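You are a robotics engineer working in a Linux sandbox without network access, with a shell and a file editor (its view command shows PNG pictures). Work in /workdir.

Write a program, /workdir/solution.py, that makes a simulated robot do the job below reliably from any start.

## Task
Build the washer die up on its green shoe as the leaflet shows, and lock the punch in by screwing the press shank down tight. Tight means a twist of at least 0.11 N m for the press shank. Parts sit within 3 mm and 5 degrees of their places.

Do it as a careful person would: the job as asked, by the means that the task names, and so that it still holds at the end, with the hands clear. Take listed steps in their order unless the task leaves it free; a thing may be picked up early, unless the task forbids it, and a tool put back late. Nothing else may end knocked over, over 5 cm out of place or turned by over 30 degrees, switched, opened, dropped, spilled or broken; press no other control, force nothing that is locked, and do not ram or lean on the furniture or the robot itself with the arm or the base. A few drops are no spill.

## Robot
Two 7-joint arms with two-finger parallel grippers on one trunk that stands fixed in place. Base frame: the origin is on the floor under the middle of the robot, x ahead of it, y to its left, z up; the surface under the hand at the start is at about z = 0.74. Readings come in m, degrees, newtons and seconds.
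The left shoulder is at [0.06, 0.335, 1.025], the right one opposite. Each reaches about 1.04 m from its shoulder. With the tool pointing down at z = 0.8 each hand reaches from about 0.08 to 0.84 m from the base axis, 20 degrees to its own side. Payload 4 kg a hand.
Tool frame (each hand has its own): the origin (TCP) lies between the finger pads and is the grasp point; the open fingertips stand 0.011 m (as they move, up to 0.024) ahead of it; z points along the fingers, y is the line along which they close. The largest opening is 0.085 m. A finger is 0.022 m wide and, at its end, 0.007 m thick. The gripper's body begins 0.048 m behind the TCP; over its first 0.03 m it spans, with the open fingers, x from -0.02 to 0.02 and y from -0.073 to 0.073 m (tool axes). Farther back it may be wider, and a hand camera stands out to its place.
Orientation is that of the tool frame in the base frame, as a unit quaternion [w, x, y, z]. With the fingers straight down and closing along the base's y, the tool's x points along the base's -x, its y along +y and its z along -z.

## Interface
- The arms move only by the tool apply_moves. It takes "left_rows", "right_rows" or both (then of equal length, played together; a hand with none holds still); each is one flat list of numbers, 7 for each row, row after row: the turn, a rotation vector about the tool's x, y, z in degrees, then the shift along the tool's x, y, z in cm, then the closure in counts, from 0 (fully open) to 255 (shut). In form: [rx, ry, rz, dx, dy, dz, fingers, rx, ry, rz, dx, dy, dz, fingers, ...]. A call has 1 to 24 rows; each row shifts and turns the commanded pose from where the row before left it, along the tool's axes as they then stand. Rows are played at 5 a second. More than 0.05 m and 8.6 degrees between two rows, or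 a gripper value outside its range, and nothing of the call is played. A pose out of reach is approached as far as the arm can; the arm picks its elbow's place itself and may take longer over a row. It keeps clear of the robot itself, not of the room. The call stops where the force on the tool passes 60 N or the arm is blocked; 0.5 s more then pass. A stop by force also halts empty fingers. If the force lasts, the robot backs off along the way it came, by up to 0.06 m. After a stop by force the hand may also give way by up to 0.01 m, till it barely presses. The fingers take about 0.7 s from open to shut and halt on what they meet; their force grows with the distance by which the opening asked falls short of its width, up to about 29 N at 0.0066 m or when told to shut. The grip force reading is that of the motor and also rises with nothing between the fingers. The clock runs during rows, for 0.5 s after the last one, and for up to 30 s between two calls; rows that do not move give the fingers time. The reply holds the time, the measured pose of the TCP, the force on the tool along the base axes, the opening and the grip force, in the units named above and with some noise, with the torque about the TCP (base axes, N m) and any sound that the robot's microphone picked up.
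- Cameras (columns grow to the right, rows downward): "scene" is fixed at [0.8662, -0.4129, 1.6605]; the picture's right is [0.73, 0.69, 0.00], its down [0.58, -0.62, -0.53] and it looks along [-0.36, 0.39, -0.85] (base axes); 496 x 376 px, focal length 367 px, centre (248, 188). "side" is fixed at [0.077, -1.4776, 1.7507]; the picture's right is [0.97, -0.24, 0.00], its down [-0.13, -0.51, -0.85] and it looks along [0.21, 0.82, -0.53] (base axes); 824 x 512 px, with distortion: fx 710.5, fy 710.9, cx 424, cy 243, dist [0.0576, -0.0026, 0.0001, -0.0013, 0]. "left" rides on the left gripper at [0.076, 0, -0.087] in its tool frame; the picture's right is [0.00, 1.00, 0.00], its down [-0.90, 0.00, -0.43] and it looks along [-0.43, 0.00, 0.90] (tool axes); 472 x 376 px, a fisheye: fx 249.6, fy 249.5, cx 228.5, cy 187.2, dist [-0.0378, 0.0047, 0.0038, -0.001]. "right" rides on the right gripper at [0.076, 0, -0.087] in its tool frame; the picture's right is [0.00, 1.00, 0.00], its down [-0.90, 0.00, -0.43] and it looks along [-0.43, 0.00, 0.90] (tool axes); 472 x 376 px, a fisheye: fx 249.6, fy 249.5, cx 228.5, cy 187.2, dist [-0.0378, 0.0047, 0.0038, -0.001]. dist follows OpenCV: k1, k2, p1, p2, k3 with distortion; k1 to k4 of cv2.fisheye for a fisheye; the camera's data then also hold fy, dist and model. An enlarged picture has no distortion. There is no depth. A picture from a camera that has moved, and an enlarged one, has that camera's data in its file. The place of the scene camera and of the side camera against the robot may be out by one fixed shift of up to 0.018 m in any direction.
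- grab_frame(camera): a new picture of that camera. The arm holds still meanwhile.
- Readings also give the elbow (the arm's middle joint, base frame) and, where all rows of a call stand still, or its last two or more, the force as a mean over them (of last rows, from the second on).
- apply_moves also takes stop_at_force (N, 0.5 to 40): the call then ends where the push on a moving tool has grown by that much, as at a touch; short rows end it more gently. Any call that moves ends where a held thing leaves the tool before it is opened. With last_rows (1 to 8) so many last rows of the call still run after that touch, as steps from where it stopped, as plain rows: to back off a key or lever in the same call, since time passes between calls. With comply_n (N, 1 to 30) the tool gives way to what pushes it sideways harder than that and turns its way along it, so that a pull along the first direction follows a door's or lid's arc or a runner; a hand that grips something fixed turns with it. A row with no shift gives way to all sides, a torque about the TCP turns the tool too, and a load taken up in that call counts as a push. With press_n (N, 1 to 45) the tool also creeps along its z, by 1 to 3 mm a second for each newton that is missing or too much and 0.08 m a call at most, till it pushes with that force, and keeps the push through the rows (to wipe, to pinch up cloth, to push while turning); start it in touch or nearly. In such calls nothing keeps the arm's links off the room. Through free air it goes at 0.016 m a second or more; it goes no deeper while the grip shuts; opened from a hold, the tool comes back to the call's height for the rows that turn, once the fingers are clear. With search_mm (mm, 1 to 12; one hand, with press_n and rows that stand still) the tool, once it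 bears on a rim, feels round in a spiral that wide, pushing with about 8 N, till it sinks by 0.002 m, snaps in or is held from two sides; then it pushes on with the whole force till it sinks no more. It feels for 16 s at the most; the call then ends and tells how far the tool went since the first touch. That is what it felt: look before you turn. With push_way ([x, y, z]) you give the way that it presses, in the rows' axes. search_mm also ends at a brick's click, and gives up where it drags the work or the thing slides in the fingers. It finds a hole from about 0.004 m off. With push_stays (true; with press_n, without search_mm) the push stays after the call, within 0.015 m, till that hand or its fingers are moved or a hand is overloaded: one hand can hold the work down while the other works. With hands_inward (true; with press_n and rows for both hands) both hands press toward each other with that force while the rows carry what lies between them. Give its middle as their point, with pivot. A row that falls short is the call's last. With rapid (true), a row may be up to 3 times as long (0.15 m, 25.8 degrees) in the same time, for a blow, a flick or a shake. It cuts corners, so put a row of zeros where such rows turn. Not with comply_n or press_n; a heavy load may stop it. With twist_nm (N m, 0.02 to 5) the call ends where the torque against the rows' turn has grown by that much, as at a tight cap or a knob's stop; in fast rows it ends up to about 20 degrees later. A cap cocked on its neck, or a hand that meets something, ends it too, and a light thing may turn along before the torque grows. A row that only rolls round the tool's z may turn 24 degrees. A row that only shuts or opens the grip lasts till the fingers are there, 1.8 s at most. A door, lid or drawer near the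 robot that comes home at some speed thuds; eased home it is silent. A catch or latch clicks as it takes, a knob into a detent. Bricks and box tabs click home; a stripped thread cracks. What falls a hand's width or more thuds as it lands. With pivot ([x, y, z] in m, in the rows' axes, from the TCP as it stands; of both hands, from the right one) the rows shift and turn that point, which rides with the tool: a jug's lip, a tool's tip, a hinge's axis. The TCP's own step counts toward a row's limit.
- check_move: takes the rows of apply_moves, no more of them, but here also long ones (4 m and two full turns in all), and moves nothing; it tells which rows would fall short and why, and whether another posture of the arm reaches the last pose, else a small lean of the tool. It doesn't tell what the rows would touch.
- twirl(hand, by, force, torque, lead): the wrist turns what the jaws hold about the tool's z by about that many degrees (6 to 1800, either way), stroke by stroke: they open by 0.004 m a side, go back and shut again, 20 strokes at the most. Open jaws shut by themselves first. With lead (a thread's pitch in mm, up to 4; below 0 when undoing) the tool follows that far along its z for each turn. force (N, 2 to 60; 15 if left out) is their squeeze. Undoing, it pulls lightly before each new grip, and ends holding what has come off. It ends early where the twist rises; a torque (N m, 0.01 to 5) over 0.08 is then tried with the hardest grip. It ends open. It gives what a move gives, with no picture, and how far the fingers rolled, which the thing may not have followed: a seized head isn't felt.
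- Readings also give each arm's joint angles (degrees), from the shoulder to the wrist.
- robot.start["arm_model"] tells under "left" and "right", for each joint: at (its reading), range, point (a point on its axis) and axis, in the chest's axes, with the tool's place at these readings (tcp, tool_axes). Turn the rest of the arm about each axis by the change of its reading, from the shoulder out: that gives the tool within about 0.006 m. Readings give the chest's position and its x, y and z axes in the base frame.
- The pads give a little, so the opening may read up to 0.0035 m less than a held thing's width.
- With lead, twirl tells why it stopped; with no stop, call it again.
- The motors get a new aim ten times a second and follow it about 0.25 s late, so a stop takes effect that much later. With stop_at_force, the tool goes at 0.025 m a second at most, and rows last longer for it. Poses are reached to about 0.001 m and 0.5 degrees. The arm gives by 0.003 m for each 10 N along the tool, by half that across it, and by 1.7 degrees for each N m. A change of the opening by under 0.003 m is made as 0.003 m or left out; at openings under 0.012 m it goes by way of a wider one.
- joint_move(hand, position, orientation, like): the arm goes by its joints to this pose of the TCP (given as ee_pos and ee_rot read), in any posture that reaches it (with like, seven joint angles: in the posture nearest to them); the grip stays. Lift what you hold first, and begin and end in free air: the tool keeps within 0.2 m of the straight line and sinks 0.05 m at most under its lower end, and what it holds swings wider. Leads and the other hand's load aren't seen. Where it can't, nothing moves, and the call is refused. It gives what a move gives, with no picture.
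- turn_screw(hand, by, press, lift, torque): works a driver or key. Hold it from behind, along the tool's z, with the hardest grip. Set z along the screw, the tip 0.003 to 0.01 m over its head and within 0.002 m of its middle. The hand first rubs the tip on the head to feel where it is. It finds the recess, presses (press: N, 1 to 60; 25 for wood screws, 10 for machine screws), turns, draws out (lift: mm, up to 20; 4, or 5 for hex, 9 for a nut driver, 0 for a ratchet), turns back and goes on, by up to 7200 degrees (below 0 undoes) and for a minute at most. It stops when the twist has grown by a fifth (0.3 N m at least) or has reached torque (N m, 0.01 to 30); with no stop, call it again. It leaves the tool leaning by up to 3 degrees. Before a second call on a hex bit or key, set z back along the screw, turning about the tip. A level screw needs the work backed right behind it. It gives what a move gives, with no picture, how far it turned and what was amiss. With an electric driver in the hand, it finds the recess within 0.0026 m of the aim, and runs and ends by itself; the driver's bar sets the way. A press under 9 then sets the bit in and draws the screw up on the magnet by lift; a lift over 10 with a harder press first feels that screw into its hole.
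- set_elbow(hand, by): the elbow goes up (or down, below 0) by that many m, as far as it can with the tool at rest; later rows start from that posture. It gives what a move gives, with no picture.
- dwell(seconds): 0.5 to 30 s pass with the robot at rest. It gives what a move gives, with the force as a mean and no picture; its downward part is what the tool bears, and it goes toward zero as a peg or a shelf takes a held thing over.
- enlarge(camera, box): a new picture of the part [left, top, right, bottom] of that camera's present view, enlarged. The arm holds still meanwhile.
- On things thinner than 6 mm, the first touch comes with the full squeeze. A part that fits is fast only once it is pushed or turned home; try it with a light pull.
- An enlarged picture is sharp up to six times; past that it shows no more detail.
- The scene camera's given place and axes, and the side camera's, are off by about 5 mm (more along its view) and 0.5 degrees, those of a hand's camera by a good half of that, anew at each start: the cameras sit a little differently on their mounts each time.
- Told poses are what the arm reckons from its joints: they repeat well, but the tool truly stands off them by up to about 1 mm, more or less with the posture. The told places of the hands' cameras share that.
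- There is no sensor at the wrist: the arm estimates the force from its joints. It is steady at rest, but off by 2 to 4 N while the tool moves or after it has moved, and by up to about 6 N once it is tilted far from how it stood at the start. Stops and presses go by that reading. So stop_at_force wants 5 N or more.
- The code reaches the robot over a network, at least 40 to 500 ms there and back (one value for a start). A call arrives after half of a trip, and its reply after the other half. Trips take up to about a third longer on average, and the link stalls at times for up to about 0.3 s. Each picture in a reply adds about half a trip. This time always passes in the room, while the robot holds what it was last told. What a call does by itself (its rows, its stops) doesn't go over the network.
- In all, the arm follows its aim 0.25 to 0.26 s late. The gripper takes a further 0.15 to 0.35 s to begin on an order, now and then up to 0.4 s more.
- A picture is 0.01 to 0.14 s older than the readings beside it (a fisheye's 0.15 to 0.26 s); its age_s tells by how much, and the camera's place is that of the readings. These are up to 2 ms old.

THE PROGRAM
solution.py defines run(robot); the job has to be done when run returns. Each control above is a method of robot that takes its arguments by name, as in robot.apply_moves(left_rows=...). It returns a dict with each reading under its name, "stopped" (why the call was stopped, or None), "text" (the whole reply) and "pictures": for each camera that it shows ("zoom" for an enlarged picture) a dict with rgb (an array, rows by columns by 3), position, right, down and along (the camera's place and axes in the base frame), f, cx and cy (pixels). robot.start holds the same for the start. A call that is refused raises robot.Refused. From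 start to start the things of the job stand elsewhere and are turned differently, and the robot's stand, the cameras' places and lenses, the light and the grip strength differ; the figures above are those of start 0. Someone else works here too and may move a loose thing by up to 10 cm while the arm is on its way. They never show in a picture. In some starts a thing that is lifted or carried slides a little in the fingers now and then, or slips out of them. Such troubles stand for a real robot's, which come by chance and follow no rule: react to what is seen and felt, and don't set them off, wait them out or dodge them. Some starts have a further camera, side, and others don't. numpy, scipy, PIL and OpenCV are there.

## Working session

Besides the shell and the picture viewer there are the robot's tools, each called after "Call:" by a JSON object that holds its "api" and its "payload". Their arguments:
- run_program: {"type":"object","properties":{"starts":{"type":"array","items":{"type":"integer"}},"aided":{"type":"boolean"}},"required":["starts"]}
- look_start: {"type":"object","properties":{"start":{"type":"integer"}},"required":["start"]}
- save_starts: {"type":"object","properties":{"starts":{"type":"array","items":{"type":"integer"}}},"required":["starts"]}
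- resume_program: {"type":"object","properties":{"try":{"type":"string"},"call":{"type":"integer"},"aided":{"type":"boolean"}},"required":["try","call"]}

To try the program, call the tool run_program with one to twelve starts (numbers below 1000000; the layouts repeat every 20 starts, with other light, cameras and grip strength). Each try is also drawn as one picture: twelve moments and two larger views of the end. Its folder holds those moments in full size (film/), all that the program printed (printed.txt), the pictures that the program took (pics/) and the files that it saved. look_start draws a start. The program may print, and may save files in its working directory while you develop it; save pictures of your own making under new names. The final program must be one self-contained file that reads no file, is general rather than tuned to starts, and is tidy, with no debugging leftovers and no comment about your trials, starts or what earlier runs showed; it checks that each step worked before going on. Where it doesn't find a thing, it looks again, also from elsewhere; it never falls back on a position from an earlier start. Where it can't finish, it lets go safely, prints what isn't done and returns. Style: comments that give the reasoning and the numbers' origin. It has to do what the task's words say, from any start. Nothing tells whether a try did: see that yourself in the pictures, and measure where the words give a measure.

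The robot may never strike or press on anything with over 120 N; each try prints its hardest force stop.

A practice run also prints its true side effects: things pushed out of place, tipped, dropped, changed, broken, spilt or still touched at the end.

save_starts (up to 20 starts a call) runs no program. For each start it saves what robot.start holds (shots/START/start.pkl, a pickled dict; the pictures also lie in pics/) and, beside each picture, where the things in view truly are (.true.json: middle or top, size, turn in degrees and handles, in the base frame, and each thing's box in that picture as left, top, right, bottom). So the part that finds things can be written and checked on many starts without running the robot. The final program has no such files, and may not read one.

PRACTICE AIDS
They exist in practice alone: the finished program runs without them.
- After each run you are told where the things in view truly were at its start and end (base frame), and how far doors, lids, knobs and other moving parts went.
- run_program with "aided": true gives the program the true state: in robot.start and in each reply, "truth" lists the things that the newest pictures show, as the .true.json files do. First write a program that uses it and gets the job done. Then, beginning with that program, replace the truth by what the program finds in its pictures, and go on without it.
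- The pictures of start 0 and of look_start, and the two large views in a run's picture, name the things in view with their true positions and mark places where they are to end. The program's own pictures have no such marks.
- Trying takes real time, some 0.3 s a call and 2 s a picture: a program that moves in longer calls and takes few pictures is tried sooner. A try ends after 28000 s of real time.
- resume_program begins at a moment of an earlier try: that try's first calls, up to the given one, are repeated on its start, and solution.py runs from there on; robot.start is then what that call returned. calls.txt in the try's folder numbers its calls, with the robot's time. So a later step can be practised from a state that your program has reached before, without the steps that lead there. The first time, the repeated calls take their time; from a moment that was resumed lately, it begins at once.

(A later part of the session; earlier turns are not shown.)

Call:
{"api": "run_program", "payload": {"starts": [46,48,54,55,56,57,58,59,60,61,62,63], "aided": true}}

```text
start 46: the program ran to its end; ended at 974 s after 455 calls; force stops 0; side effects: none; picture: runs/029_start46/film.png
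truly, at the start (base frame, m): guide pillar middle [0.554, 0.36, 0.801], turned -84.0 degrees; die spring middle [0.675, 0.075, 0.756], turned -79.0 degrees; guide pillar middle [0.563, 0.272, 0.801], turned -84.0 degrees; die spring middle [0.63, -0.044, 0.756], turned -56.0 degrees; die ring middle [0.643, 0.4, 0.75], turned -137.0 degrees; stripper plate middle [0.484, -0.228, 0.768], turned -84.0 degrees; punch plate middle [0.556, -0.22, 0.774], turned -84.0 degrees; piercing punch middle [0.685, -0.086, 0.774], turned -46.0 degrees; press shank middle [0.688, -0.356, 0.758], turned 179.0 degrees; plate holder middle [0.556, -0.22, 0.762], turned -84.0 degrees; pillar holder middle [0.493, 0.309, 0.76], turned -84.0 degrees
truly, at the end (base frame, m): guide pillar middle [0.575, 0.096, 0.796], turned -133.0 degrees; die spring middle [0.575, 0.096, 0.803], turned -143.0 degrees; guide pillar middle [0.575, 0.004, 0.796], turned -123.0 degrees; die spring middle [0.575, 0.004, 0.803], turned 7.0 degrees; die ring middle [0.575, 0.05, 0.767], turned 114.0 degrees; stripper plate middle [0.575, 0.05, 0.782], turned -90.0 degrees; punch plate middle [0.576, 0.05, 0.83], turned -91.0 degrees; piercing punch middle [0.576, 0.05, 0.818], turned -147.0 degrees; press shank middle [0.576, 0.05, 0.856], turned 78.0 degrees; pillar holder middle [0.493, 0.309, 0.76], turned -84.0 degrees; plate holder middle [0.556, -0.22, 0.762], turned -84.0 degrees
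DONE. | END t=974 cpu=151

start 48: the program ran to its end; ended at 1290 s after 584 calls; force stops 0; side effects: none; picture: runs/029_start48/film.png
truly, at the start (base frame, m): guide pillar middle [0.478, 0.383, 0.801], turned -76.0 degrees; die spring middle [0.39, 0.073, 0.756], turned 119.0 degrees; guide pillar middle [0.498, 0.297, 0.801], turned -76.0 degrees; die spring middle [0.359, 0.128, 0.756], turned 13.0 degrees; die ring middle [0.424, 0.189, 0.75], turned 66.0 degrees; stripper plate middle [0.373, -0.278, 0.768], turned -55.0 degrees; punch plate middle [0.432, -0.237, 0.774], turned -55.0 degrees; piercing punch middle [0.498, -0.089, 0.774], turned -39.0 degrees; press shank middle [0.609, -0.251, 0.758], turned 112.0 degrees; pillar holder middle [0.424, 0.324, 0.76], turned -76.0 degrees; washer die leaflet middle [0.77, 0.352, 0.873], turned -84.0 degrees; plate holder middle [0.432, -0.237, 0.762], turned -55.0 degrees
truly, at the end (base frame, m): guide pillar middle [0.476, 0.096, 0.796], turned -45.0 degrees; die spring middle [0.476, 0.096, 0.803], turned 29.0 degrees; guide pillar middle [0.474, 0.004, 0.796], turned 180.0 degrees; die spring middle [0.474, 0.004, 0.803], turned 97.0 degrees; die ring middle [0.475, 0.05, 0.767], turned 77.0 degrees; stripper plate middle [0.475, 0.05, 0.782], turned -91.0 degrees; punch plate middle [0.475, 0.049, 0.83], turned -93.0 degrees; piercing punch middle [0.475, 0.05, 0.818], turned -76.0 degrees; press shank middle [0.475, 0.049, 0.856], turned 63.0 degrees; pillar holder middle [0.422, 0.325, 0.76], turned -76.0 degrees; plate holder middle [0.432, -0.237, 0.762], turned -55.0 degrees; washer die leaflet middle [0.77, 0.352, 0.873], turned -84.0 degrees
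slip. | slip. | DONE. | END t=1290 cpu=231

start 54: the program ran to its end; ended at 1025 s after 482 calls; force stops 0; side effects: none; picture: runs/029_start54/film.png
truly, at the start (base frame, m): guide pillar middle [0.416, 0.158, 0.801], turned -94.0 degrees; die spring middle [0.533, 0.223, 0.756], turned 75.0 degrees; guide pillar middle [0.409, 0.071, 0.801], turned -94.0 degrees; die spring middle [0.263, -0.135, 0.756], turned 11.0 degrees; die ring middle [0.478, 0.001, 0.755], turned -72.0 degrees; stripper plate middle [0.314, -0.357, 0.768], turned -90.0 degrees; punch plate middle [0.386, -0.357, 0.774], turned -90.0 degrees; piercing punch middle [0.52, -0.371, 0.774], turned 103.0 degrees; press shank middle [0.526, -0.49, 0.758], turned -32.0 degrees; plate holder middle [0.386, -0.357, 0.762], turned -90.0 degrees; pillar holder middle [0.346, 0.119, 0.76], turned -94.0 degrees
truly, at the end (base frame, m): guide pillar middle [0.425, -0.054, 0.796], turned -148.0 degrees; die spring middle [0.424, -0.053, 0.803], turned 72.0 degrees; guide pillar middle [0.426, -0.146, 0.796], turned -53.0 degrees; die spring middle [0.426, -0.145, 0.803], turned 76.0 degrees; die ring middle [0.425, -0.1, 0.767], turned 157.0 degrees; stripper plate middle [0.425, -0.099, 0.782], turned -89.0 degrees; punch plate middle [0.426, -0.099, 0.83], turned -89.0 degrees; piercing punch middle [0.426, -0.099, 0.818], turned 94.0 degrees; press shank middle [0.426, -0.099, 0.856], turned 46.0 degrees; plate holder middle [0.386, -0.357, 0.762], turned -90.0 degrees; red t-shirt middle [0.454, 0.776, 0.781], its own corners (two of the hem, then the upper outer ends) [[0.319, 0.82, 0.742], [0.455, 0.794, 0.741], [0.369, 0.7, 0.743], [0.385, 0.855, 0.741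]], the middle of its top edge [0.594, 0.767, 0.749], 13% lying open
DONE. | END t=1025 cpu=163

start 55: the program ran to its end; ended at 1021 s after 476 calls; force stops 0; side effects: none; picture: runs/029_start55/film.png
truly, at the start (base frame, m): guide pillar middle [0.556, 0.252, 0.801], turned -95.0 degrees; die spring middle [0.65, 0.243, 0.756], turned -34.0 degrees; guide pillar middle [0.548, 0.164, 0.801], turned -95.0 degrees; die spring middle [0.644, -0.086, 0.756], turned -153.0 degrees; die ring middle [0.6, 0.064, 0.75], turned -28.0 degrees; stripper plate middle [0.404, -0.226, 0.768], turned -112.0 degrees; punch plate middle [0.471, -0.253, 0.774], turned -112.0 degrees; piercing punch middle [0.75, -0.235, 0.774], turned -1.0 degrees; press shank middle [0.646, -0.401, 0.758], turned 154.0 degrees; pillar holder middle [0.486, 0.214, 0.76], turned -95.0 degrees; plate holder middle [0.471, -0.253, 0.762], turned -112.0 degrees; washer die leaflet middle [0.857, 0.178, 0.873], turned -72.0 degrees
truly, at the end (base frame, m): guide pillar middle [0.525, -0.004, 0.796], turned -146.0 degrees; die spring middle [0.525, -0.004, 0.803], turned -112.0 degrees; guide pillar middle [0.525, -0.096, 0.796], turned -144.0 degrees; die spring middle [0.526, -0.096, 0.803], turned 31.0 degrees; die ring middle [0.525, -0.05, 0.767], turned -37.0 degrees; stripper plate middle [0.525, -0.05, 0.782], turned -89.0 degrees; punch plate middle [0.525, -0.05, 0.83], turned -89.0 degrees; piercing punch middle [0.525, -0.05, 0.818], turned -52.0 degrees; press shank middle [0.525, -0.05, 0.856], turned -170.0 degrees; plate holder middle [0.471, -0.253, 0.762], turned -112.0 degrees; pillar holder middle [0.486, 0.214, 0.76], turned -95.0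 degrees
the die spring is no longer where it was. | DONE. | END t=1021 cpu=168

start 56: the program ran to its end; ended at 969 s after 474 calls; force stops 0; side effects: none; picture: runs/029_start56/film.png
truly, at the start (base frame, m): guide pillar middle [0.694, 0.11, 0.801], turned -128.0 degrees; die spring middle [0.446, -0.108, 0.756], turned 170.0 degrees; guide pillar middle [0.64, 0.041, 0.801], turned -128.0 degrees; die spring middle [0.385, 0.005, 0.756], turned 125.0 degrees; die ring middle [0.623, 0.183, 0.764], turned 88.0 degrees; stripper plate middle [0.44, -0.224, 0.768], turned -128.0 degrees; punch plate middle [0.497, -0.268, 0.774], turned -128.0 degrees; piercing punch middle [0.646, -0.09, 0.774], turned 18.0 degrees; press shank middle [0.585, -0.207, 0.758], turned 174.0 degrees; pillar holder middle [0.615, 0.117, 0.76], turned -128.0 degrees; plate holder middle [0.497, -0.268, 0.762], turned -128.0 degrees; washer die leaflet middle [0.873, 0.12, 0.873], turned -83.0 degrees
truly, at the end (base frame, m): guide pillar middle [0.525, -0.004, 0.796], turned -134.0 degrees; die spring middle [0.526, -0.096, 0.803], turned 30.0 degrees; guide pillar middle [0.525, -0.096, 0.796], turned -143.0 degrees; die spring middle [0.525, -0.004, 0.803], turned 151.0 degrees; die ring middle [0.525, -0.05, 0.767], turned 51.0 degrees; stripper plate middle [0.525, -0.05, 0.782], turned -90.0 degrees; punch plate middle [0.526, -0.05, 0.83], turned -91.0 degrees; piercing punch middle [0.526, -0.05, 0.818], turned 28.0 degrees; press shank middle [0.526, -0.05, 0.856], turned -32.0 degrees; plate holder middle [0.497, -0.268, 0.762], turned -128.0 degrees
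DONE. | END t=969 cpu=169

start 57: the program ran to its end; ended at 1569 s after 604 calls; force stops 0; side effects: none; picture: runs/029_start57/film.png
truly, at the start (base frame, m): guide pillar middle [0.656, 0.389, 0.801], turned -97.0 degrees; die spring middle [0.705, 0.117, 0.756], turned -137.0 degrees; guide pillar middle [0.646, 0.301, 0.801], turned -97.0 degrees; die spring middle [0.555, -0.021, 0.756], turned -93.0 degrees; die ring middle [0.515, 0.441, 0.756], turned -139.0 degrees; stripper plate middle [0.447, -0.159, 0.768], turned -80.0 degrees; punch plate middle [0.518, -0.146, 0.774], turned -80.0 degrees; piercing punch middle [0.797, -0.033, 0.774], turned -31.0 degrees; press shank middle [0.735, -0.157, 0.758], turned 8.0 degrees; pillar holder middle [0.585, 0.353, 0.76], turned -97.0 degrees; plate holder middle [0.518, -0.146, 0.762], turned -80.0 degrees
truly, at the end (base frame, m): guide pillar middle [0.575, 0.146, 0.796], turned -67.0 degrees; die spring middle [0.575, 0.147, 0.803], turned -167.0 degrees; guide pillar middle [0.575, 0.054, 0.796], turned -80.0 degrees; die spring middle [0.575, 0.055, 0.803], turned -111.0 degrees; die ring middle [0.575, 0.1, 0.767], turned 63.0 degrees; stripper plate middle [0.575, 0.1, 0.782], turned -89.0 degrees; punch plate middle [0.575, 0.101, 0.83], turned -90.0 degrees; piercing punch middle [0.575, 0.101, 0.818], turned 105.0 degrees; press shank middle [0.575, 0.101, 0.856], turned -17.0 degrees; pillar holder middle [0.585, 0.353, 0.76], turned -97.0 degrees
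the arm fell short. | DONE. | END t=1569 cpu=237

start 58: the program ran to its end; ended at 1083 s after 512 calls; force stops 0; side effects: none; picture: runs/029_start58/film.png
truly, at the start (base frame, m): guide pillar middle [0.536, 0.224, 0.801], turned -120.0 degrees; die spring middle [0.559, 0.082, 0.756], turned -99.0 degrees; guide pillar middle [0.492, 0.148, 0.801], turned -120.0 degrees; die spring middle [0.504, 0.09, 0.756], turned 171.0 degrees; die ring middle [0.261, 0.078, 0.75], turned -142.0 degrees; stripper plate middle [0.311, -0.22, 0.768], turned -120.0 degrees; punch plate middle [0.373, -0.256, 0.774], turned -120.0 degrees; piercing punch middle [0.49, -0.129, 0.748], turned -130.0 degrees; press shank middle [0.569, -0.142, 0.758], turned -116.0 degrees; plate holder middle [0.373, -0.256, 0.762], turned -120.0 degrees; pillar holder middle [0.457, 0.218, 0.76], turned -120.0 degrees; washer die leaflet middle [0.759, 0.274, 0.873], turned -101.0 degrees
truly, at the end (base frame, m): guide pillar middle [0.425, 0.046, 0.796], turned 51.0 degrees; die spring middle [0.424, 0.046, 0.803], turned -58.0 degrees; guide pillar middle [0.425, -0.046, 0.796], turned 108.0 degrees; die spring middle [0.425, -0.045, 0.803], turned 164.0 degrees; die ring middle [0.425, 0.0, 0.767], turned -106.0 degrees; stripper plate middle [0.425, 0.0, 0.782], turned -89.0 degrees; punch plate middle [0.425, 0.0, 0.83], turned -90.0 degrees; piercing punch middle [0.425, 0.0, 0.818], turned 150.0 degrees; press shank middle [0.425, 0.0, 0.856], turned -58.0 degrees; plate holder middle [0.373, -0.256, 0.762], turned -120.0 degrees; pillar holder middle [0.457, 0.218, 0.76], turned -120.0 degrees; washer die leaflet middle [0.759, 0.274, 0.873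], turned -101.0 degrees
slip. | DONE. | END t=1083 cpu=198

start 59: the program ran to its end; ended at 1080 s after 455 calls; force stops 0; side effects: none; picture: runs/029_start59/film.png
truly, at the start (base frame, m): guide pillar middle [0.6, 0.175, 0.801], turned -99.0 degrees; die spring middle [0.351, 0.005, 0.756], turned -25.0 degrees; guide pillar middle [0.586, 0.088, 0.801], turned -99.0 degrees; die spring middle [0.636, -0.066, 0.756], turned -46.0 degrees; die ring middle [0.681, 0.131, 0.75], turned 53.0 degrees; stripper plate middle [0.438, -0.337, 0.768], turned -83.0 degrees; punch plate middle [0.51, -0.328, 0.774], turned -83.0 degrees; piercing punch middle [0.549, -0.211, 0.774], turned 8.0 degrees; press shank middle [0.648, -0.375, 0.758], turned -148.0 degrees; pillar holder middle [0.528, 0.142, 0.76], turned -99.0 degrees; plate holder middle [0.51, -0.328, 0.762], turned -83.0 degrees; washer die leaflet middle [0.859, 0.237, 0.873], turned -95.0 degrees
truly, at the end (base frame, m): guide pillar middle [0.524, -0.004, 0.796], turned -62.0 degrees; die spring middle [0.525, -0.004, 0.803], turned 25.0 degrees; guide pillar middle [0.525, -0.096, 0.796], turned -67.0 degrees; die spring middle [0.525, -0.096, 0.803], turned 34.0 degrees; die ring middle [0.525, -0.05, 0.767], turned -34.0 degrees; stripper plate middle [0.525, -0.05, 0.782], turned -89.0 degrees; punch plate middle [0.525, -0.05, 0.83], turned -89.0 degrees; piercing punch middle [0.525, -0.05, 0.818], turned -78.0 degrees; press shank middle [0.525, -0.05, 0.856], turned 52.0 degrees; plate holder middle [0.51, -0.328, 0.762], turned -83.0 degrees
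DONE. | END t=1080 cpu=156

start 60: the program ran to its end; ended at 939 s after 451 calls; force stops 0; side effects: none; picture: runs/029_start60/film.png
truly, at the start (base frame, m): guide pillar middle [0.662, 0.232, 0.801], turned -123.0 degrees; die spring middle [0.603, -0.044, 0.756], turned 11.0 degrees; guide pillar middle [0.614, 0.158, 0.801], turned -123.0 degrees; die spring middle [0.657, 0.063, 0.756], turned -88.0 degrees; die ring middle [0.392, 0.186, 0.75], turned 41.0 degrees; stripper plate middle [0.423, -0.229, 0.768], turned -100.0 degrees; punch plate middle [0.494, -0.241, 0.774], turned -100.0 degrees; piercing punch middle [0.685, -0.264, 0.774], turned -111.0 degrees; press shank middle [0.595, -0.416, 0.758], turned -109.0 degrees; plate holder middle [0.494, -0.241, 0.762], turned -100.0 degrees; pillar holder middle [0.583, 0.231, 0.76], turned -123.0 degrees; washer die leaflet middle [0.841, 0.122, 0.873], turned -85.0 degrees
truly, at the end (base frame, m): guide pillar middle [0.526, -0.004, 0.796], turned 132.0 degrees; die spring middle [0.525, -0.096, 0.803], turned 61.0 degrees; guide pillar middle [0.525, -0.096, 0.796], turned 77.0 degrees; die spring middle [0.525, -0.004, 0.803], turned 37.0 degrees; die ring middle [0.525, -0.05, 0.767], turned 73.0 degrees; stripper plate middle [0.525, -0.05, 0.782], turned -91.0 degrees; punch plate middle [0.525, -0.05, 0.83], turned -92.0 degrees; piercing punch middle [0.525, -0.05, 0.818], turned 125.0 degrees; press shank middle [0.525, -0.05, 0.856], turned 6.0 degrees; plate holder middle [0.494, -0.241, 0.762], turned -100.0 degrees; pillar holder middle [0.583, 0.231, 0.76], turned -123.0 degrees
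DONE. | END t=939 cpu=158

start 61: the program ran to its end; ended at 1028 s after 456 calls; force stops 0; side effects: none; picture: runs/029_start61/film.png
truly, at the start (base frame, m): guide pillar middle [0.705, 0.317, 0.801], turned -92.0 degrees; die spring middle [0.396, 0.194, 0.756], turned -88.0 degrees; guide pillar middle [0.701, 0.229, 0.801], turned -92.0 degrees; die spring middle [0.445, 0.174, 0.756], turned -115.0 degrees; die ring middle [0.599, 0.394, 0.75], turned 100.0 degrees; stripper plate middle [0.507, -0.181, 0.768], turned -88.0 degrees; punch plate middle [0.579, -0.179, 0.774], turned -88.0 degrees; piercing punch middle [0.66, 0.011, 0.774], turned 117.0 degrees; press shank middle [0.727, -0.24, 0.758], turned -91.0 degrees; pillar holder middle [0.637, 0.276, 0.76], turned -92.0 degrees; plate holder middle [0.579, -0.179, 0.762], turned -88.0 degrees
truly, at the end (base frame, m): guide pillar middle [0.575, 0.096, 0.796], turned -132.0 degrees; die spring middle [0.574, 0.096, 0.803], turned -30.0 degrees; guide pillar middle [0.575, 0.004, 0.796], turned -134.0 degrees; die spring middle [0.575, 0.005, 0.803], turned 112.0 degrees; die ring middle [0.575, 0.05, 0.767], turned 109.0 degrees; stripper plate middle [0.575, 0.05, 0.782], turned -89.0 degrees; punch plate middle [0.575, 0.05, 0.83], turned -91.0 degrees; piercing punch middle [0.575, 0.05, 0.818], turned 123.0 degrees; press shank middle [0.575, 0.05, 0.856], turned -171.0 degrees; pillar holder middle [0.637, 0.276, 0.76], turned -92.0 degrees
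DONE. | END t=1028 cpu=150

start 62: the program ran to its end; ended at 1197 s after 484 calls; force stops 0; side effects: none; picture: runs/029_start62/film.png
truly, at the start (base frame, m): guide pillar middle [0.664, 0.187, 0.801], turned -111.0 degrees; die spring middle [0.434, 0.199, 0.756], turned 133.0 degrees; guide pillar middle [0.633, 0.104, 0.801], turned -111.0 degrees; die spring middle [0.546, 0.167, 0.77], turned 107.0 degrees; die ring middle [0.608, 0.042, 0.75], turned 152.0 degrees; stripper plate middle [0.432, -0.34, 0.768], turned -81.0 degrees; punch plate middle [0.503, -0.329, 0.774], turned -81.0 degrees; piercing punch middle [0.651, -0.247, 0.774], turned -127.0 degrees; press shank middle [0.738, -0.336, 0.758], turned 22.0 degrees; plate holder middle [0.503, -0.329, 0.762], turned -81.0 degrees; pillar holder middle [0.586, 0.169, 0.76], turned -111.0 degrees
truly, at the end (base frame, m): guide pillar middle [0.575, -0.054, 0.796], turned -67.0 degrees; die spring middle [0.575, -0.054, 0.803], turned 92.0 degrees; guide pillar middle [0.575, -0.146, 0.796], turned 160.0 degrees; die spring middle [0.575, -0.145, 0.803], turned -33.0 degrees; die ring middle [0.575, -0.1, 0.767], turned 170.0 degrees; stripper plate middle [0.575, -0.1, 0.782], turned -89.0 degrees; punch plate middle [0.575, -0.099, 0.83], turned -89.0 degrees; piercing punch middle [0.575, -0.099, 0.818], turned 116.0 degrees; press shank middle [0.575, -0.099, 0.856], turned -85.0 degrees; plate holder middle [0.503, -0.329, 0.762], turned -81.0 degrees; red t-shirt middle [0.605, 0.776, 0.781], its own corners (two of the hem, then the upper outer ends) [[0.469, 0.82, 0.742], [0.605, 0.794, 0.741], [0.519, 0.699, 0.743], [0.535, 0.855, 0.741]], the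 middle of its top edge [0.744, 0.767, 0.749], 13% lying open
DONE. | END t=1197 cpu=163

start 63: the program ran to its end; ended at 1097 s after 516 calls; force stops 0; side effects: none; picture: runs/029_start63/film.png
truly, at the start (base frame, m): guide pillar middle [0.449, 0.232, 0.801], turned -77.0 degrees; die spring middle [0.324, -0.004, 0.756], turned 116.0 degrees; guide pillar middle [0.468, 0.147, 0.801], turned -77.0 degrees; die spring middle [0.517, 0.126, 0.756], turned -173.0 degrees; die ring middle [0.564, 0.277, 0.75], turned 53.0 degrees; stripper plate middle [0.307, -0.251, 0.768], turned -109.0 degrees; punch plate middle [0.375, -0.275, 0.774], turned -109.0 degrees; piercing punch middle [0.565, -0.149, 0.774], turned 90.0 degrees; press shank middle [0.523, -0.266, 0.758], turned -14.0 degrees; pillar holder middle [0.394, 0.175, 0.76], turned -77.0 degrees; plate holder middle [0.375, -0.275, 0.762], turned -109.0 degrees; washer die leaflet middle [0.717, 0.156, 0.873], turned -88.0 degrees
truly, at the end (base frame, m): guide pillar middle [0.425, -0.004, 0.796], turned 158.0 degrees; die spring middle [0.425, -0.096, 0.803], turned -132.0 degrees; guide pillar middle [0.426, -0.096, 0.796], turned 90.0 degrees; die spring middle [0.425, -0.003, 0.803], turned 85.0 degrees; die ring middle [0.425, -0.05, 0.767], turned -18.0 degrees; stripper plate middle [0.425, -0.05, 0.782], turned -90.0 degrees; punch plate middle [0.426, -0.05, 0.83], turned -90.0 degrees; piercing punch middle [0.426, -0.05, 0.818], turned 63.0 degrees; press shank middle [0.426, -0.05, 0.856], turned -146.0 degrees; plate holder middle [0.375, -0.275, 0.762], turned -109.0 degrees; pillar holder middle [0.394, 0.175, 0.76], turned -77.0 degrees
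the fingers shut to 0 mm on a part 29 mm wide. | DONE. | END t=1097 cpu=193
```

```bash
cd /workdir && cat anom.sh; grep -n -B12 -A10 ">>> Trying" runs/029_start57/log.txt | cut -c1-300; echo ------; grep -n -B6 -A8 ">>> Trying" runs/029_start63/log.txt | cut -c1-300
```

```text
#!/bin/bash
# context round mishaps
grep -v overview runs/$1/log.txt | cut -c1-210 | grep -B${2:-4} -A${3:-2} -E '>>> (Trying|Stopped)'
64-[ 769.2] PLAN punch plate left final=True pitch 0 w 43.8 cost 0.0 pick [ 517.9 -145.8  781.2] lean 0 [670.  68.  27.] place [575.3 100.5 836.7] lean 0 [582.  60.  50.] 0s
65-[ 779.9]   hover d [0.2 0.2 0.2] punch plate at [ 518.  -145.6  774.7] tilt 0.4 score 0.62 err [0.  0.4 0.7] true tilt 0
66-[ 789.7]   picked gap 44.0 joints [ 33.  65. -38.  49.  35.  75.  18.]
67-[ 795.3]   inhand d [-0.1 -0.3  1.2] ang [ 0.1 -0.6 -0. ] punch plate at [576.8 100.1 881.8] tilt 0.4 score 0.57 err [-0.2  0.1  0.8] true tilt 0
68-[ 805.1]     apply_moves left [575.1 100.4 837.7] F [-0.3  1.  -4.5] [  2.  54. -45.  77.  39.  65.  40.] stopped in row 24 (left hand): the force on the tool changed by as much as was asked; the commanded pose now lies on the row's line, as far along as the tool got
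69-[ 805.1]   let go: foot [575.  100.3 819.5] F [-0.3  1.  -4.5] joints [  2.  54. -45.  77.  39.  65.  40.]
70-[ 818.0]   close(2) punch plate at [575.3 100.4 830.3] tilt 0.6 score 0.56 err [0.3 0.4 0.3] true tilt 0 from [575.3 100.5 830. ] 4s
71-[ 826.9] PLAN piercing punch right final=False pitch 30 w 18 cost 0.0 pick [790.6 -32.5 815.7] lean 30 [660.  48.  61.] place [ 591.1 -218.3  816.2] lean 30 [ 573.   59. -109.] 1s
72-[ 840.2]   hover d [-1.1  0.1  0.1] piercing punch at [796.4 -33.2 774.1] tilt 0.2 score 0.61 err [-0.6 -0.2  0.1] true tilt 0
73-[ 849.8]   picked gap 18.0 joints [ 39.  61.  27.  53.  -9.  44. -32.]
74-[ 856.6]   inhand d [0.4 0.2 1.2] ang [-1.3 -0.2 -0. ] piercing punch at [ 589.7 -210.7  798.7] tilt 0.9 score 0.65 err [-0.3  0.3 -0.3] true tilt 1
75-[ 859.8]    SHORT right goal [ 592.1 -219.2  822. ] at [ 593.5 -219.3  830.5] tw 0.7 5 [-20.  56. -32.  75.  -3.  62. 106.] {}
76:[ 859.8] >>> Trying again: the arm fell short.
77-[ 861.4]    SHORT right goal [ 592.1 -219.2  842. ] at [ 590.3 -219.7  833.3] tw 0.5 4 [-20.  56. -32.  75.  -3.  63. 105.] {}
78-[ 863.3]     apply_moves right [ 590.  -219.5  830.5] F [-0.8  0.2 -0.6] [-20.  56. -32.  75.  -3.  63. 105.] stopped in row 5 (right hand): the force on the tool changed by as much as was asked; the commanded pose now lies on the row's line, as far along as the tool got
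79-[ 863.3]   let go: foot [ 587.4 -212.4  753.5] F [-0.8  0.2 -0.6] joints [-20.  56. -32.  75.  -3.  63. 105.]
80-[ 877.9]   close(2) piercing punch at [ 608.7 -188.5  767.4] tilt 131.1 score 0.21 err [11.7 72.5 19.4] true tilt 87 from [ 587.4 -212.1  788. ] 6s
81-[ 899.9]   close(4) piercing punch at [ 621.2 -163.5  749.9] tilt 90.1 score 0.21 err [24.2 97.5  1.9] true tilt 87 from [ 608.7 -188.5  767.4] 10s
82-[ 926.0]   close(4) piercing punch at [ 620.6 -165.9  751.5] tilt 91.3 score 0.21 err [23.6 95.1  3.5] true tilt 87 from [ 621.2 -163.5  749.9] 10s
83-[ 926.0] SURVEY
84-[ 989.8]  overview plate holder: [ 485. -151.  762.] 0.45 [ 509. -148.  761.] 0.27 3s
85-[ 989.8]  overview piercing punch: [ 599. -260.  748.] 0.35 [ 539. -168.  763.] 0.34 [ 624. -168.  747.] 0.30 7s
86-[1018.9]   close(2) piercing punch at [ 596.4 -260.6  746.9] tilt 85.9 score 0.31 err [-0.6  0.4 -1.1] true tilt 87 from [ 599.4 -259.7  747.9] 6s
------
57-[ 518.7]   inhand d [1.  0.7 0.6] ang [0.  0.6 0.1] die spring at [426.4 -98.  887.5] tilt 0.6 score 0.69 err [ 0.4  0.  -0.5] true tilt 0
58-[ 531.2]   let go: foot [426.1 -97.8 785.8] F [-0.4  0.7  4.5] joints [ 48.  47.  -2.  78.   1.  55. -49.]
59-[ 542.2]   close(2) die spring at [426.1 -96.9 803.2] tilt 0.6 score 0.70 err [ 1.1 -0.9  0.2] true tilt 0 from [426.4 -97.2 803. ] 2s
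60-[ 549.8] PLAN die spring right final=True pitch 0 w 29.4 cost 0.0 pick [518.6 125.2 775.8] lean 0 [655.  65.  84.] place [426.3  -5.2 822.4] lean 0 [506.  49.  52.] 0s
61-[ 559.9]   hover d [-0.4  0.1 -0.2] die spring at [518.3 125.3 756.1] tilt 0.5 score 0.73 err [ 1.3 -0.7  0.1] true tilt 0
62-[ 565.4]   picked gap 0.0 joints [ 50.  61.  13.  56. -13.  64. -68.]
63:[ 565.4] >>> Trying again: the fingers shut to 0 mm on a part 29 mm wide.
64-[ 581.5]   close(2) die spring at [520.2 126.2 755.9] tilt 0.2 score 0.00 err [-8.8 71.2 -0.1] true tilt 0 from [518.6 125.2 756.4] 3s
65-[ 581.5] SURVEY
66-[ 623.5]  overview die spring: [531.  54. 756.] 0.79 1s
67-[ 644.6]   close(2) die spring at [530.4  53.9 756.6] tilt 1.3 score 0.49 err [ 1.4 -1.1  0.6] true tilt 0 from [531.4  54.1 756.1] 6s
68-[ 664.0]     joint_move left [ 450.4  469.9 1060.2] F [-1.7 -0.4 -0.7] [-51.  20. -44.  86.  14.  80. 141.] 
69-[ 664.0] PLAN die spring right final=True pitch 0 w 29.4 cost 0.0 pick [530.3  54.3 776. ] lean 1 [618.  60. -58.] place [426.3  -5.2 822.4] lean 0 [506.  49.  52.] 0s
70-[ 671.2]   hover d [-0.6 -0.1 -0.1] die spring at [529.8  53.7 756.5] tilt 0.7 score 0.74 err [ 0.8 -1.3  0.5] true tilt 0
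71-[ 678.7]   picked gap 28.9 joints [ 21.  60. -44.  66.  41.  69.  47.]
```

```bash
cd /workdir && for d in runs/029_*; do echo $d $(grep -c SURVEY $d/log.txt) surveys, $(grep -c "check:" $d/log.txt) checks, $(grep -c SHORT $d/log.txt) short, $(grep -c joint_move $d/log.txt) jm, $(grep -c "close(" $d/log.txt) close, $(grep -c "final=False" $d/log.txt) interim, $(grep -c twirl $d/log.txt) twirl; done; grep -h twirl runs/029_*/log.txt | cut -c1-330 | head -30
```

```text
runs/029_start46 1 surveys, 0 checks, 0 short, 2 jm, 21 close, 1 interim, 2 twirl
runs/029_start48 2 surveys, 0 checks, 0 short, 1 jm, 29 close, 2 interim, 2 twirl
runs/029_start54 1 surveys, 0 checks, 0 short, 0 jm, 22 close, 2 interim, 2 twirl
runs/029_start55 1 surveys, 0 checks, 0 short, 0 jm, 23 close, 1 interim, 2 twirl
runs/029_start56 1 surveys, 0 checks, 0 short, 0 jm, 22 close, 2 interim, 2 twirl
runs/029_start57 2 surveys, 0 checks, 2 short, 0 jm, 29 close, 4 interim, 2 twirl
runs/029_start58 1 surveys, 0 checks, 0 short, 1 jm, 25 close, 2 interim, 2 twirl
runs/029_start59 1 surveys, 0 checks, 0 short, 1 jm, 21 close, 1 interim, 2 twirl
runs/029_start60 1 surveys, 0 checks, 0 short, 0 jm, 21 close, 1 interim, 2 twirl
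runs/029_start61 1 surveys, 0 checks, 0 short, 1 jm, 21 close, 1 interim, 2 twirl
runs/029_start62 1 surveys, 0 checks, 0 short, 0 jm, 22 close, 2 interim, 2 twirl
runs/029_start63 2 surveys, 0 checks, 0 short, 1 jm, 24 close, 1 interim, 2 twirl
[ 872.4]     twirl left [574.4  49.3 870.5] F [ 1.4 -0.1 -0.9] [  8.  55. -46.  68.  38.  73. 161.] fingers rolled: 820.0 strokes: 6
[ 946.4]     twirl left [574.8  49.7 868.1] F [ 2.3 -1.6 -1.8] [ 12.  51. -36.  69.  30.  68. 110.] fingers rolled: 592.0 strokes: 5 stopped: the twist at the wrist rose to the torque asked for
[1177.9]     twirl right [473.9  51.1 871.1] F [ 0.1 -1.5  0.2] [  60.   46.   33.   77.  -25.   64. -168.] fingers rolled: 960.0 strokes: 6
[1267.3]     twirl right [474.4  49.6 868.8] F [-0.4 -1.6 -0.2] [ 48.  43.  10.  77.  -9.  61. -76.] fingers rolled: 493.0 strokes: 5 stopped: the twist at the wrist rose to the torque asked for
[ 917.5]     twirl left [424.9 -99.2 872. ] F [-0.9 -1.5 -0.9] [ 25.  53. -50.  75.  40.  70. 161.] fingers rolled: 920.0 strokes: 6
[1006.6]     twirl left [424.4 -99.9 868.6] F [ 0.1 -0.8  0.7] [45. 43. -9. 76.  8. 60. -1.] fingers rolled: 509.0 strokes: 6 stopped: the twist at the wrist rose to the torque asked for
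[ 907.3]     twirl right [525.5 -50.  872.4] F [-1.3 -0.3 -1.6] [  52.   44.   39.   82.  -30.   64. -171.] fingers rolled: 950.0 strokes: 6
[1002.0]     twirl right [525.1 -49.7 868.5] F [-1.6 -0.4 -0.6] [ 34.  41.   6.  81.  -4.  58. -38.] fingers rolled: 493.0 strokes: 6 stopped: the twist at the wrist rose to the torque asked for
[ 860.7]     twirl right [525.1 -49.6 871.1] F [-1.6  2.1 -2. ] [  53.   45.   40.   82.  -30.   64. -170.] fingers rolled: 920.0 strokes: 6
[ 951.7]     twirl right [524.8 -49.4 869.4] F [-1.1  0.1 -0.4] [ 36.  41.   8.  81.  -5.  58. -49.] fingers rolled: 503.0 strokes: 6 stopped: the twist at the wrist rose to the torque asked for
[1441.5]     twirl left [574.5 102.2 871.1] F [-0.6 -0.1  0.6] [ -1.  54. -52.  75.  42.  71. 170.] fingers rolled: 800.0 strokes: 5
[1547.6]     twirl left [575.7 101.1 869.2] F [ 0.5  0.3 -0.9] [  9.  47. -29.  74.  24.  65.  90.] fingers rolled: 632.0 strokes: 6 stopped: the twist at the wrist rose to the torque asked for
[ 968.3]     twirl right [424.7   0.1 871.1] F [-0.7 -0.1  2.2] [  74.   44.   56.   93.  -40.   64. -176.] fingers rolled: 1000.0 strokes: 6
[1061.8]     twirl right [424.7  -0.5 869.2] F [-0.7  0.   1.6] [  58.   37.   26.   93.  -18.   55. -105.] fingers rolled: 442.0 strokes: 5 stopped: the twist at the wrist rose to the torque asked for
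[ 962.8]     twirl right [525.5 -50.1 872.4] F [2.  0.  0.3] [  52.   45.   40.   81.  -31.   65. -172.] fingers rolled: 840.0 strokes: 6
[1057.6]     twirl right [525.6 -50.  869.2] F [ 1.3 -1.7  0.4] [ 36.  41.   8.  81.  -6.  59. -43.] fingers rolled: 593.0 strokes: 6 stopped: the twist at the wrist rose to the torque asked for
[ 843.7]     twirl right [525.1 -49.4 871.3] F [ 1.2  0.4 -0.7] [  55.   46.   44.   82.  -34.   65. -173.] fingers rolled: 970.0 strokes: 6
[ 921.1]     twirl right [525.  -49.7 869.1] F [1.3 1.1 1.1] [ 37.  41.  10.  81.  -8.  59. -32.] fingers rolled: 479.0 strokes: 5 stopped: the twist at the wrist rose to the torque asked for
[ 918.2]     twirl left [575.1  50.7 870.4] F [-1.6  1.  -0.5] [  8.  54. -45.  68.  37.  72. 166.] fingers rolled: 840.0 strokes: 6
[1009.9]     twirl left [575.2  49.4 868.1] F [-1.5  2.3 -0.4] [ 14.  50. -30.  68.  25.  68.  99.] fingers rolled: 582.0 strokes: 5 stopped: the twist at the wrist rose to the torque asked for
[1088.8]     twirl right [575.3 -99.7 872.3] F [1.8 1.3 0.1] [  46.   48.   41.   77.  -31.   67. -168.] fingers rolled: 930.0 strokes: 6
[1174.4]     twirl right [ 575.1 -100.1  869.1] F [ 2.1  0.9 -1.1] [ 33.  43.  17.  77. -13.  61. -68.] fingers rolled: 506.0 strokes: 5 stopped: the twist at the wrist rose to the torque asked for
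[ 984.0]     twirl left [426.6 -50.5 867.3] F [-1.3  0.  -0.2] [ 17.  53. -58.  83.  46.  69. 167.] fingers rolled: 930.0 strokes: 6
[1078.1]     twirl left [425.1 -50.9 866. ] F [-0.4  0.1  0.4] [41. 40. -9. 85.  8. 56.  1.] fingers rolled: 509.0 strokes: 6 stopped: the twist at the wrist rose to the torque asked for
```

```bash
cd /workdir && sed -n 1,30p runs/029_start57/log.txt | cut -c1-250; sed -n 83,110p runs/029_start57/log.txt | cut -c1-250; grep -h "overview p.* holder\|gone:\|moved:" runs/029_*/log.txt runs/021_*/log.txt| cut -c1-150
```

```text
[   0.0] SURVEY
[  50.1]  overview shoe: [579. 104. 753.] 0.59 2s
[  50.1]  overview leaflet: [899. 276. 872.] 0.57 [891. 250. 873.] 0.28 2s
[  96.3] calib(5) [574.9 100.4 740. ] yaw 89.95 score 0.68 mount [-1.5 -3.2  2.8] [ 0.1  0.3 -0.3]
[ 140.9] calib(5) [575.6 100.6 739.2] yaw 90.07 score 0.72 mount [-3.6 -1.4 -1.4] [ 0.2  0.1 -0.2]
[ 140.9]  overview leaflet: [894. 274. 873.] 0.64 [887. 252. 874.] 0.31 2s
[ 140.9]  overview punch plate: [ 518. -145.  775.] 0.69 [ 444. -160.  775.] 0.30 8s
[ 140.9]  overview stripper plate: [ 447. -158.  768.] 0.66 [298. 482. 745.] 0.22 9s
[ 140.9]  overview plate holder: [572. 393. 762.] 0.21 [602. 389. 762.] 0.18 4s
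[ 140.9]  overview pillar holder: [586. 353. 760.] 0.62 [553. 383. 760.] 0.30 5s
[ 140.9]  overview punch plate: [ 518. -145.  775.] 0.69 3s
[ 186.5]   close(2) punch plate at [ 518.2 -145.6  763.7] tilt 179.0 score 0.42 err [  0.2   0.4 -10.3] true tilt 0 from [ 517.9 -145.3  774.8] 17s
[ 220.5]   close(4) punch plate at [ 517.9 -145.8  774.5] tilt 0.5 score 0.57 err [-0.1  0.2  0.5] true tilt 0 from [ 518.2 -145.6  763.7] 8s
[ 220.5]  overview stripper plate: [ 447. -158.  768.] 0.66 [ 636. -441.  745.] 0.07 5s
[ 243.8]   close(2) stripper plate at [ 446.5 -158.4  768.5] tilt 0.3 score 0.58 err [-0.5  0.6  0.5] true tilt 0 from [ 446.9 -157.8  768.3] 3s
[ 243.8]  overview die spring: [555. -20. 757.] 0.84 [705. 118. 757.] 0.75 1s
[ 267.4]   close(2) die spring at [554.9 -20.5 756.1] tilt 179.5 score 0.70 err [-0.1  0.5  0.1] true tilt 0 from [555.1 -20.2 756.8] 2s
[ 289.9]   close(2) die spring at [704.9 117.6 756.3] tilt 0.2 score 0.69 err [-0.1  0.6  0.3] true tilt 0 from [705.2 117.6 756.9] 2s
[ 289.9]  overview guide pillar: [646. 302. 800.] 0.58 [656. 390. 800.] 0.57 [ 419. -138.  751.] 0.43 5s
[ 328.1]   close(2) guide pillar at [646.  301.6 801.1] tilt 179.6 score 0.63 err [-0.   0.6  0.1] true tilt 0 from [645.8 301.7 800.5] 3s
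[ 349.7]   close(2) guide pillar at [656.3 389.5 801.1] tilt 0.0 score 0.68 err [0.3 0.5 0.1] true tilt 0 from [656.3 389.5 800.1] 3s
[ 349.7]  overview piercing punch: [797. -33. 775.] 0.63 [ 417. -121.  746.] 0.31 [ 621. -163.  749.] 0.31 7s
[ 380.5]   close(2) piercing punch at [797.6 -33.3 774. ] tilt 0.1 score 0.66 err [ 0.6 -0.3  0. ] true tilt 0 from [796.8 -32.9 774.8] 2s
[ 380.5]  overview press shank: [ 735. -156.  758.] 0.32 [ 378. -112.  760.] 0.28 [ 466. -230.  756.] 0.17 4s
[ 419.5]   close(2) press shank at [ 734.8 -156.1  757.8] tilt 103.5 score 0.55 err [-0.2  0.9 -0.2] true tilt 103 from [ 735.  -156.3  758.4] 4s
[ 419.5]  overview die ring: [516. 441. 758.] 0.45 [ 414. -117.  754.] 0.30 [ 429. -208.  755.] 0.30 5s
[ 442.9]   close(2) die ring at [515.6 441.1 756.4] tilt 37.6 score 0.66 err [0.6 0.1 0.4] true tilt 38 from [515.5 440.7 757.5] 3s
[ 442.9] PLAN die ring left final=True pitch 0 w 30 cost 2.2 pick [517.2 455.9 775.7] lean 38 [573.  67. -47.] place [575.3 100.5 791.4] lean 0 [574.  55.  41.] 1s
[ 461.2]   hover d [-0.2  0.1  0.4] die ring at [515.4 441.2 756.7] tilt 37.6 score 0.76 err [0.4 0.2 0.7] true tilt 38
[ 470.7]   picked gap 29.6 joints [-45.  57. -23.  77. -11.  72. -50.]
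[ 926.0] SURVEY
[ 989.8]  overview plate holder: [ 485. -151.  762.] 0.45 [ 509. -148.  761.] 0.27 3s
[ 989.8]  overview piercing punch: [ 599. -260.  748.] 0.35 [ 539. -168.  763.] 0.34 [ 624. -168.  747.] 0.30 7s
[1018.9]   close(2) piercing punch at [ 596.4 -260.6  746.9] tilt 85.9 score 0.31 err [-0.6  0.4 -1.1] true tilt 87 from [ 599.4 -259.7  747.9] 6s
[1043.9]   close(4) piercing punch at [ 596.7 -260.3  748. ] tilt 87.6 score 0.38 err [-0.3  0.7  0. ] true tilt 87 from [ 596.4 -260.6  746.9] 12s
[1043.9] PLAN piercing punch right final=False pitch -60 w 18 cost 3.2 pick [ 603.8 -293.9  769.3] lean 28 [ 580.   57. -112.] place [ 591.3 -311.4  809.7] lean 60 [586.  72.  46.] 1s
[1065.4]   hover d [0.5 0.2 0.1] piercing punch at [ 597.1 -260.2  748. ] tilt 87.7 score 0.44 err [0.1 0.8 0. ] true tilt 87
[1074.9]   picked gap 18.0 joints [-37.  69. -62.  74.  31.  66.  86.]
[1085.3]   inhand d [-0.  -0.  -1.2] ang [ 0.8 -3.9  0. ] piercing punch at [ 591.2 -291.9  799.7] tilt 3.9 score 0.62 err [ 0.2 -1.9 -0.3] true tilt 1
[1091.4]   let go: foot [ 591.8 -291.1  740.4] F [-1.8 -1.9  3. ] joints [-37.  66. -27.  75. -29.  68. -52.]
[1108.5]   close(2) piercing punch at [ 591.7 -291.3  774.7] tilt 0.1 score 0.56 err [-0.3  0.7  0.7] true tilt 0 from [ 591.3 -291.5  774.5] 3s
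[1108.5] PLAN piercing punch right final=True pitch 0 w 18 cost 2.2 pick [ 591.7 -291.4  824.3] lean 0 [543.  55. -80.] place [575.3 100.5 867.1] lean 0 [690.  80.  84.] 1s
[1123.2]   hover d [ 0.1 -0.2  0.1] piercing punch at [ 591.8 -291.5  774.8] tilt 0.1 score 0.61 err [-0.2  0.5  0.8] true tilt 0
[1132.3]   picked gap 17.6 joints [-23.  51. -51.  83.  41.  66.  71.]
[1139.9]   inhand d [-1.4 -0.3 -0.3] ang [-0.3 -0.2 -0. ] piercing punch at [576.7 101.5 901.7] tilt 0.5 score 0.62 err [0.7 0.5 0.7] true tilt 0
[1154.5]   let go: foot [576.7 100.4 783.7] F [-0.3 -1.9  4.9] joints [ 35.  60. -17.  42.  15.  78. -84.]
[1173.6]   close(2) piercing punch at [576.1 100.  817.8] tilt 1.1 score 0.63 err [ 0.1 -0.  -0.2] true tilt 0 from [575.3 100.5 817.5] 3s
[1173.6] PLAN press shank right final=False pitch 110 w 35.6 cost 0.0 pick [ 724.7 -157.5  772.6] lean 7 [654.  59.  21.] place [ 636.4 -300.5  772.1] lean 7 [ 596.   58. -107.] 2s
[1190.6]   hover d [-0.2  0.1 -0. ] press shank at [ 734.6 -156.1  757.8] tilt 103.3 score 0.53 err [-0.4  0.9 -0.2] true tilt 103
[1200.3]   picked gap 35.2 joints [  5.  62. -25.  53.  26.  63. -20.]
[1207.0]   inhand d [ 0.9 -0.3  0.4] ang [-1.4  0.5 -0.1] press shank at [ 630.2 -290.   782.3] tilt 102.7 score 0.61 err [ 0.2 -0.  -0.7] true tilt 103
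[1213.4]   let go: foot [ 643.9 -312.8  762.8] F [ 0.3 -2.5  0.1] joints [-22.  67. -52.  68.  45.  70.  92.]
[1234.2]   close(2) press shank at [ 634.  -290.2  757.9] tilt 103.0 score 0.57 err [-0.   0.8 -0.1] true tilt 103 from [ 631.3 -291.5  757.4] 4s
[1234.2] PLAN press shank right final=False pitch 60 w 35.6 cost 1.6 pick [ 630.7 -285.   773.1] lean 43 [511.  64. -38.] place [ 691.3 -127.7  767.6] lean 60 [ 641.   64. -123.] 1s
[1252.6]   hover d [-0.6  0.6 -0.2] press shank at [ 633.4 -289.5  757.9] tilt 102.6 score 0.69 err [-0.6  1.5 -0.1] true tilt 103
[1262.3]   picked gap 34.8 joints [  9.  54. -28.  93.  78.  67.  42.]
[1268.7]   inhand d [-0.5 -0.4  1.6] ang [-0.1  0.9  0.1] press shank at [ 690.9 -110.   789.1] tilt 0.9 score 0.66 err [-0.1  0.   0.1] true tilt 1
[1275.6]     apply_moves right [ 691.4 -129.1  769.2] F [-2.6 -1.4 -0.2] [-28.  94. -76.  57.  24.  59.  88.] stopped in row 8 (right hand): the force on the tool changed by as much as was asked; the commanded pose now lies on the row's line, as far 
[ 132.7]  overview plate holder: [ 555. -221.  762.] 0.64 7s
[ 132.7]  overview pillar holder: [492. 309. 761.] 0.62 6s
[ 132.9]  overview plate holder: [ 431. -238.  762.] 0.58 12s
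[ 132.9]  overview pillar holder: [423. 326. 760.] 0.52 [388. 345. 760.] 0.26 14s
[ 644.9]  gone: die spring [388.2  71.  757. ]
[ 644.9]  gone: die spring [357.7 126.  756. ]
[ 110.0]  overview plate holder: [ 385. -357.  762.] 0.58 11s
[ 110.0]  overview pillar holder: [345. 120. 761.] 0.58 10s
[ 104.7]  overview plate holder: [ 472. -253.  762.] 0.66 12s
[ 104.7]  overview pillar holder: [489. 214. 760.] 0.56 13s
[  99.4]  overview plate holder: [ 498. -268.  763.] 0.66 11s
[  99.4]  overview pillar holder: [616. 117. 760.] 0.58 [611. 153. 761.] 0.28 12s
[ 140.9]  overview plate holder: [572. 393. 762.] 0.21 [602. 389. 762.] 0.18 4s
[ 140.9]  overview pillar holder: [586. 353. 760.] 0.62 [553. 383. 760.] 0.30 5s
[ 989.8]  overview plate holder: [ 485. -151.  762.] 0.45 [ 509. -148.  761.] 0.27 3s
[ 108.7]  overview plate holder: [ 373. -256.  762.] 0.63 12s
[ 108.7]  overview pillar holder: [457. 219. 760.] 0.59 [414. 213. 760.] 0.24 14s
[ 147.4]  overview plate holder: [ 511. -328.  762.] 0.64 13s
[ 147.4]  overview pillar holder: [530. 142. 760.] 0.57 [661. 119. 760.] 0.29 14s
[ 109.0]  overview plate holder: [ 494. -243.  762.] 0.68 12s
[ 109.0]  overview pillar holder: [583. 231. 760.] 0.61 [576. 267. 760.] 0.36 13s
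[ 116.9]  overview plate holder: [ 578. -179.  762.] 0.64 7s
[ 116.9]  overview pillar holder: [637. 276. 760.] 0.60 6s
[ 147.6]  overview plate holder: [ 502. -329.  762.] 0.66 [ 469. -336.  762.] 0.26 11s
[ 147.6]  overview pillar holder: [585. 169. 760.] 0.54 11s
[  98.9]  overview plate holder: [ 377. -276.  762.] 0.62 [ 306. -224.  761.] 0.25 10s
[  98.9]  overview pillar holder: [396. 174. 760.] 0.56 [346. 162. 760.] 0.33 11s
[ 102.4]  overview plate holder: [ 414. -207.  762.] 0.59 6s
[ 102.4]  overview pillar holder: [540. 234. 760.] 0.56 6s
[ 122.1]  overview plate holder: [ 399. -307.  762.] 0.58 11s
[ 122.1]  overview pillar holder: [351. 173. 760.] 0.57 10s
[  95.5]  overview plate holder: [ 384. -356.  762.] 0.63 [ 354. -387.  762.] 0.27 [ 293. -378.  763.] 0.23 9s
[  95.5]  overview pillar holder: [345. 120. 760.] 0.57 8s
[ 113.1]  overview plate holder: [ 471. -253.  762.] 0.65 13s
[ 113.1]  overview pillar holder: [486. 214. 761.] 0.59 13s
[ 102.0]  overview plate holder: [ 498. -268.  762.] 0.70 13s
[ 102.0]  overview pillar holder: [616. 116. 760.] 0.58 14s
[ 129.5]  overview plate holder: [ 517. -146.  762.] 0.62 12s
[ 129.5]  overview pillar holder: [585. 353. 760.] 0.60 11s
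[ 106.6]  overview plate holder: [ 373. -256.  762.] 0.66 9s
[ 106.6]  overview pillar holder: [458. 219. 761.] 0.61 [418. 212. 761.] 0.27 9s
[ 108.2]  overview plate holder: [ 510. -328.  762.] 0.66 11s
[ 108.2]  overview pillar holder: [528. 142. 761.] 0.61 [658. 121. 760.] 0.39 11s
```

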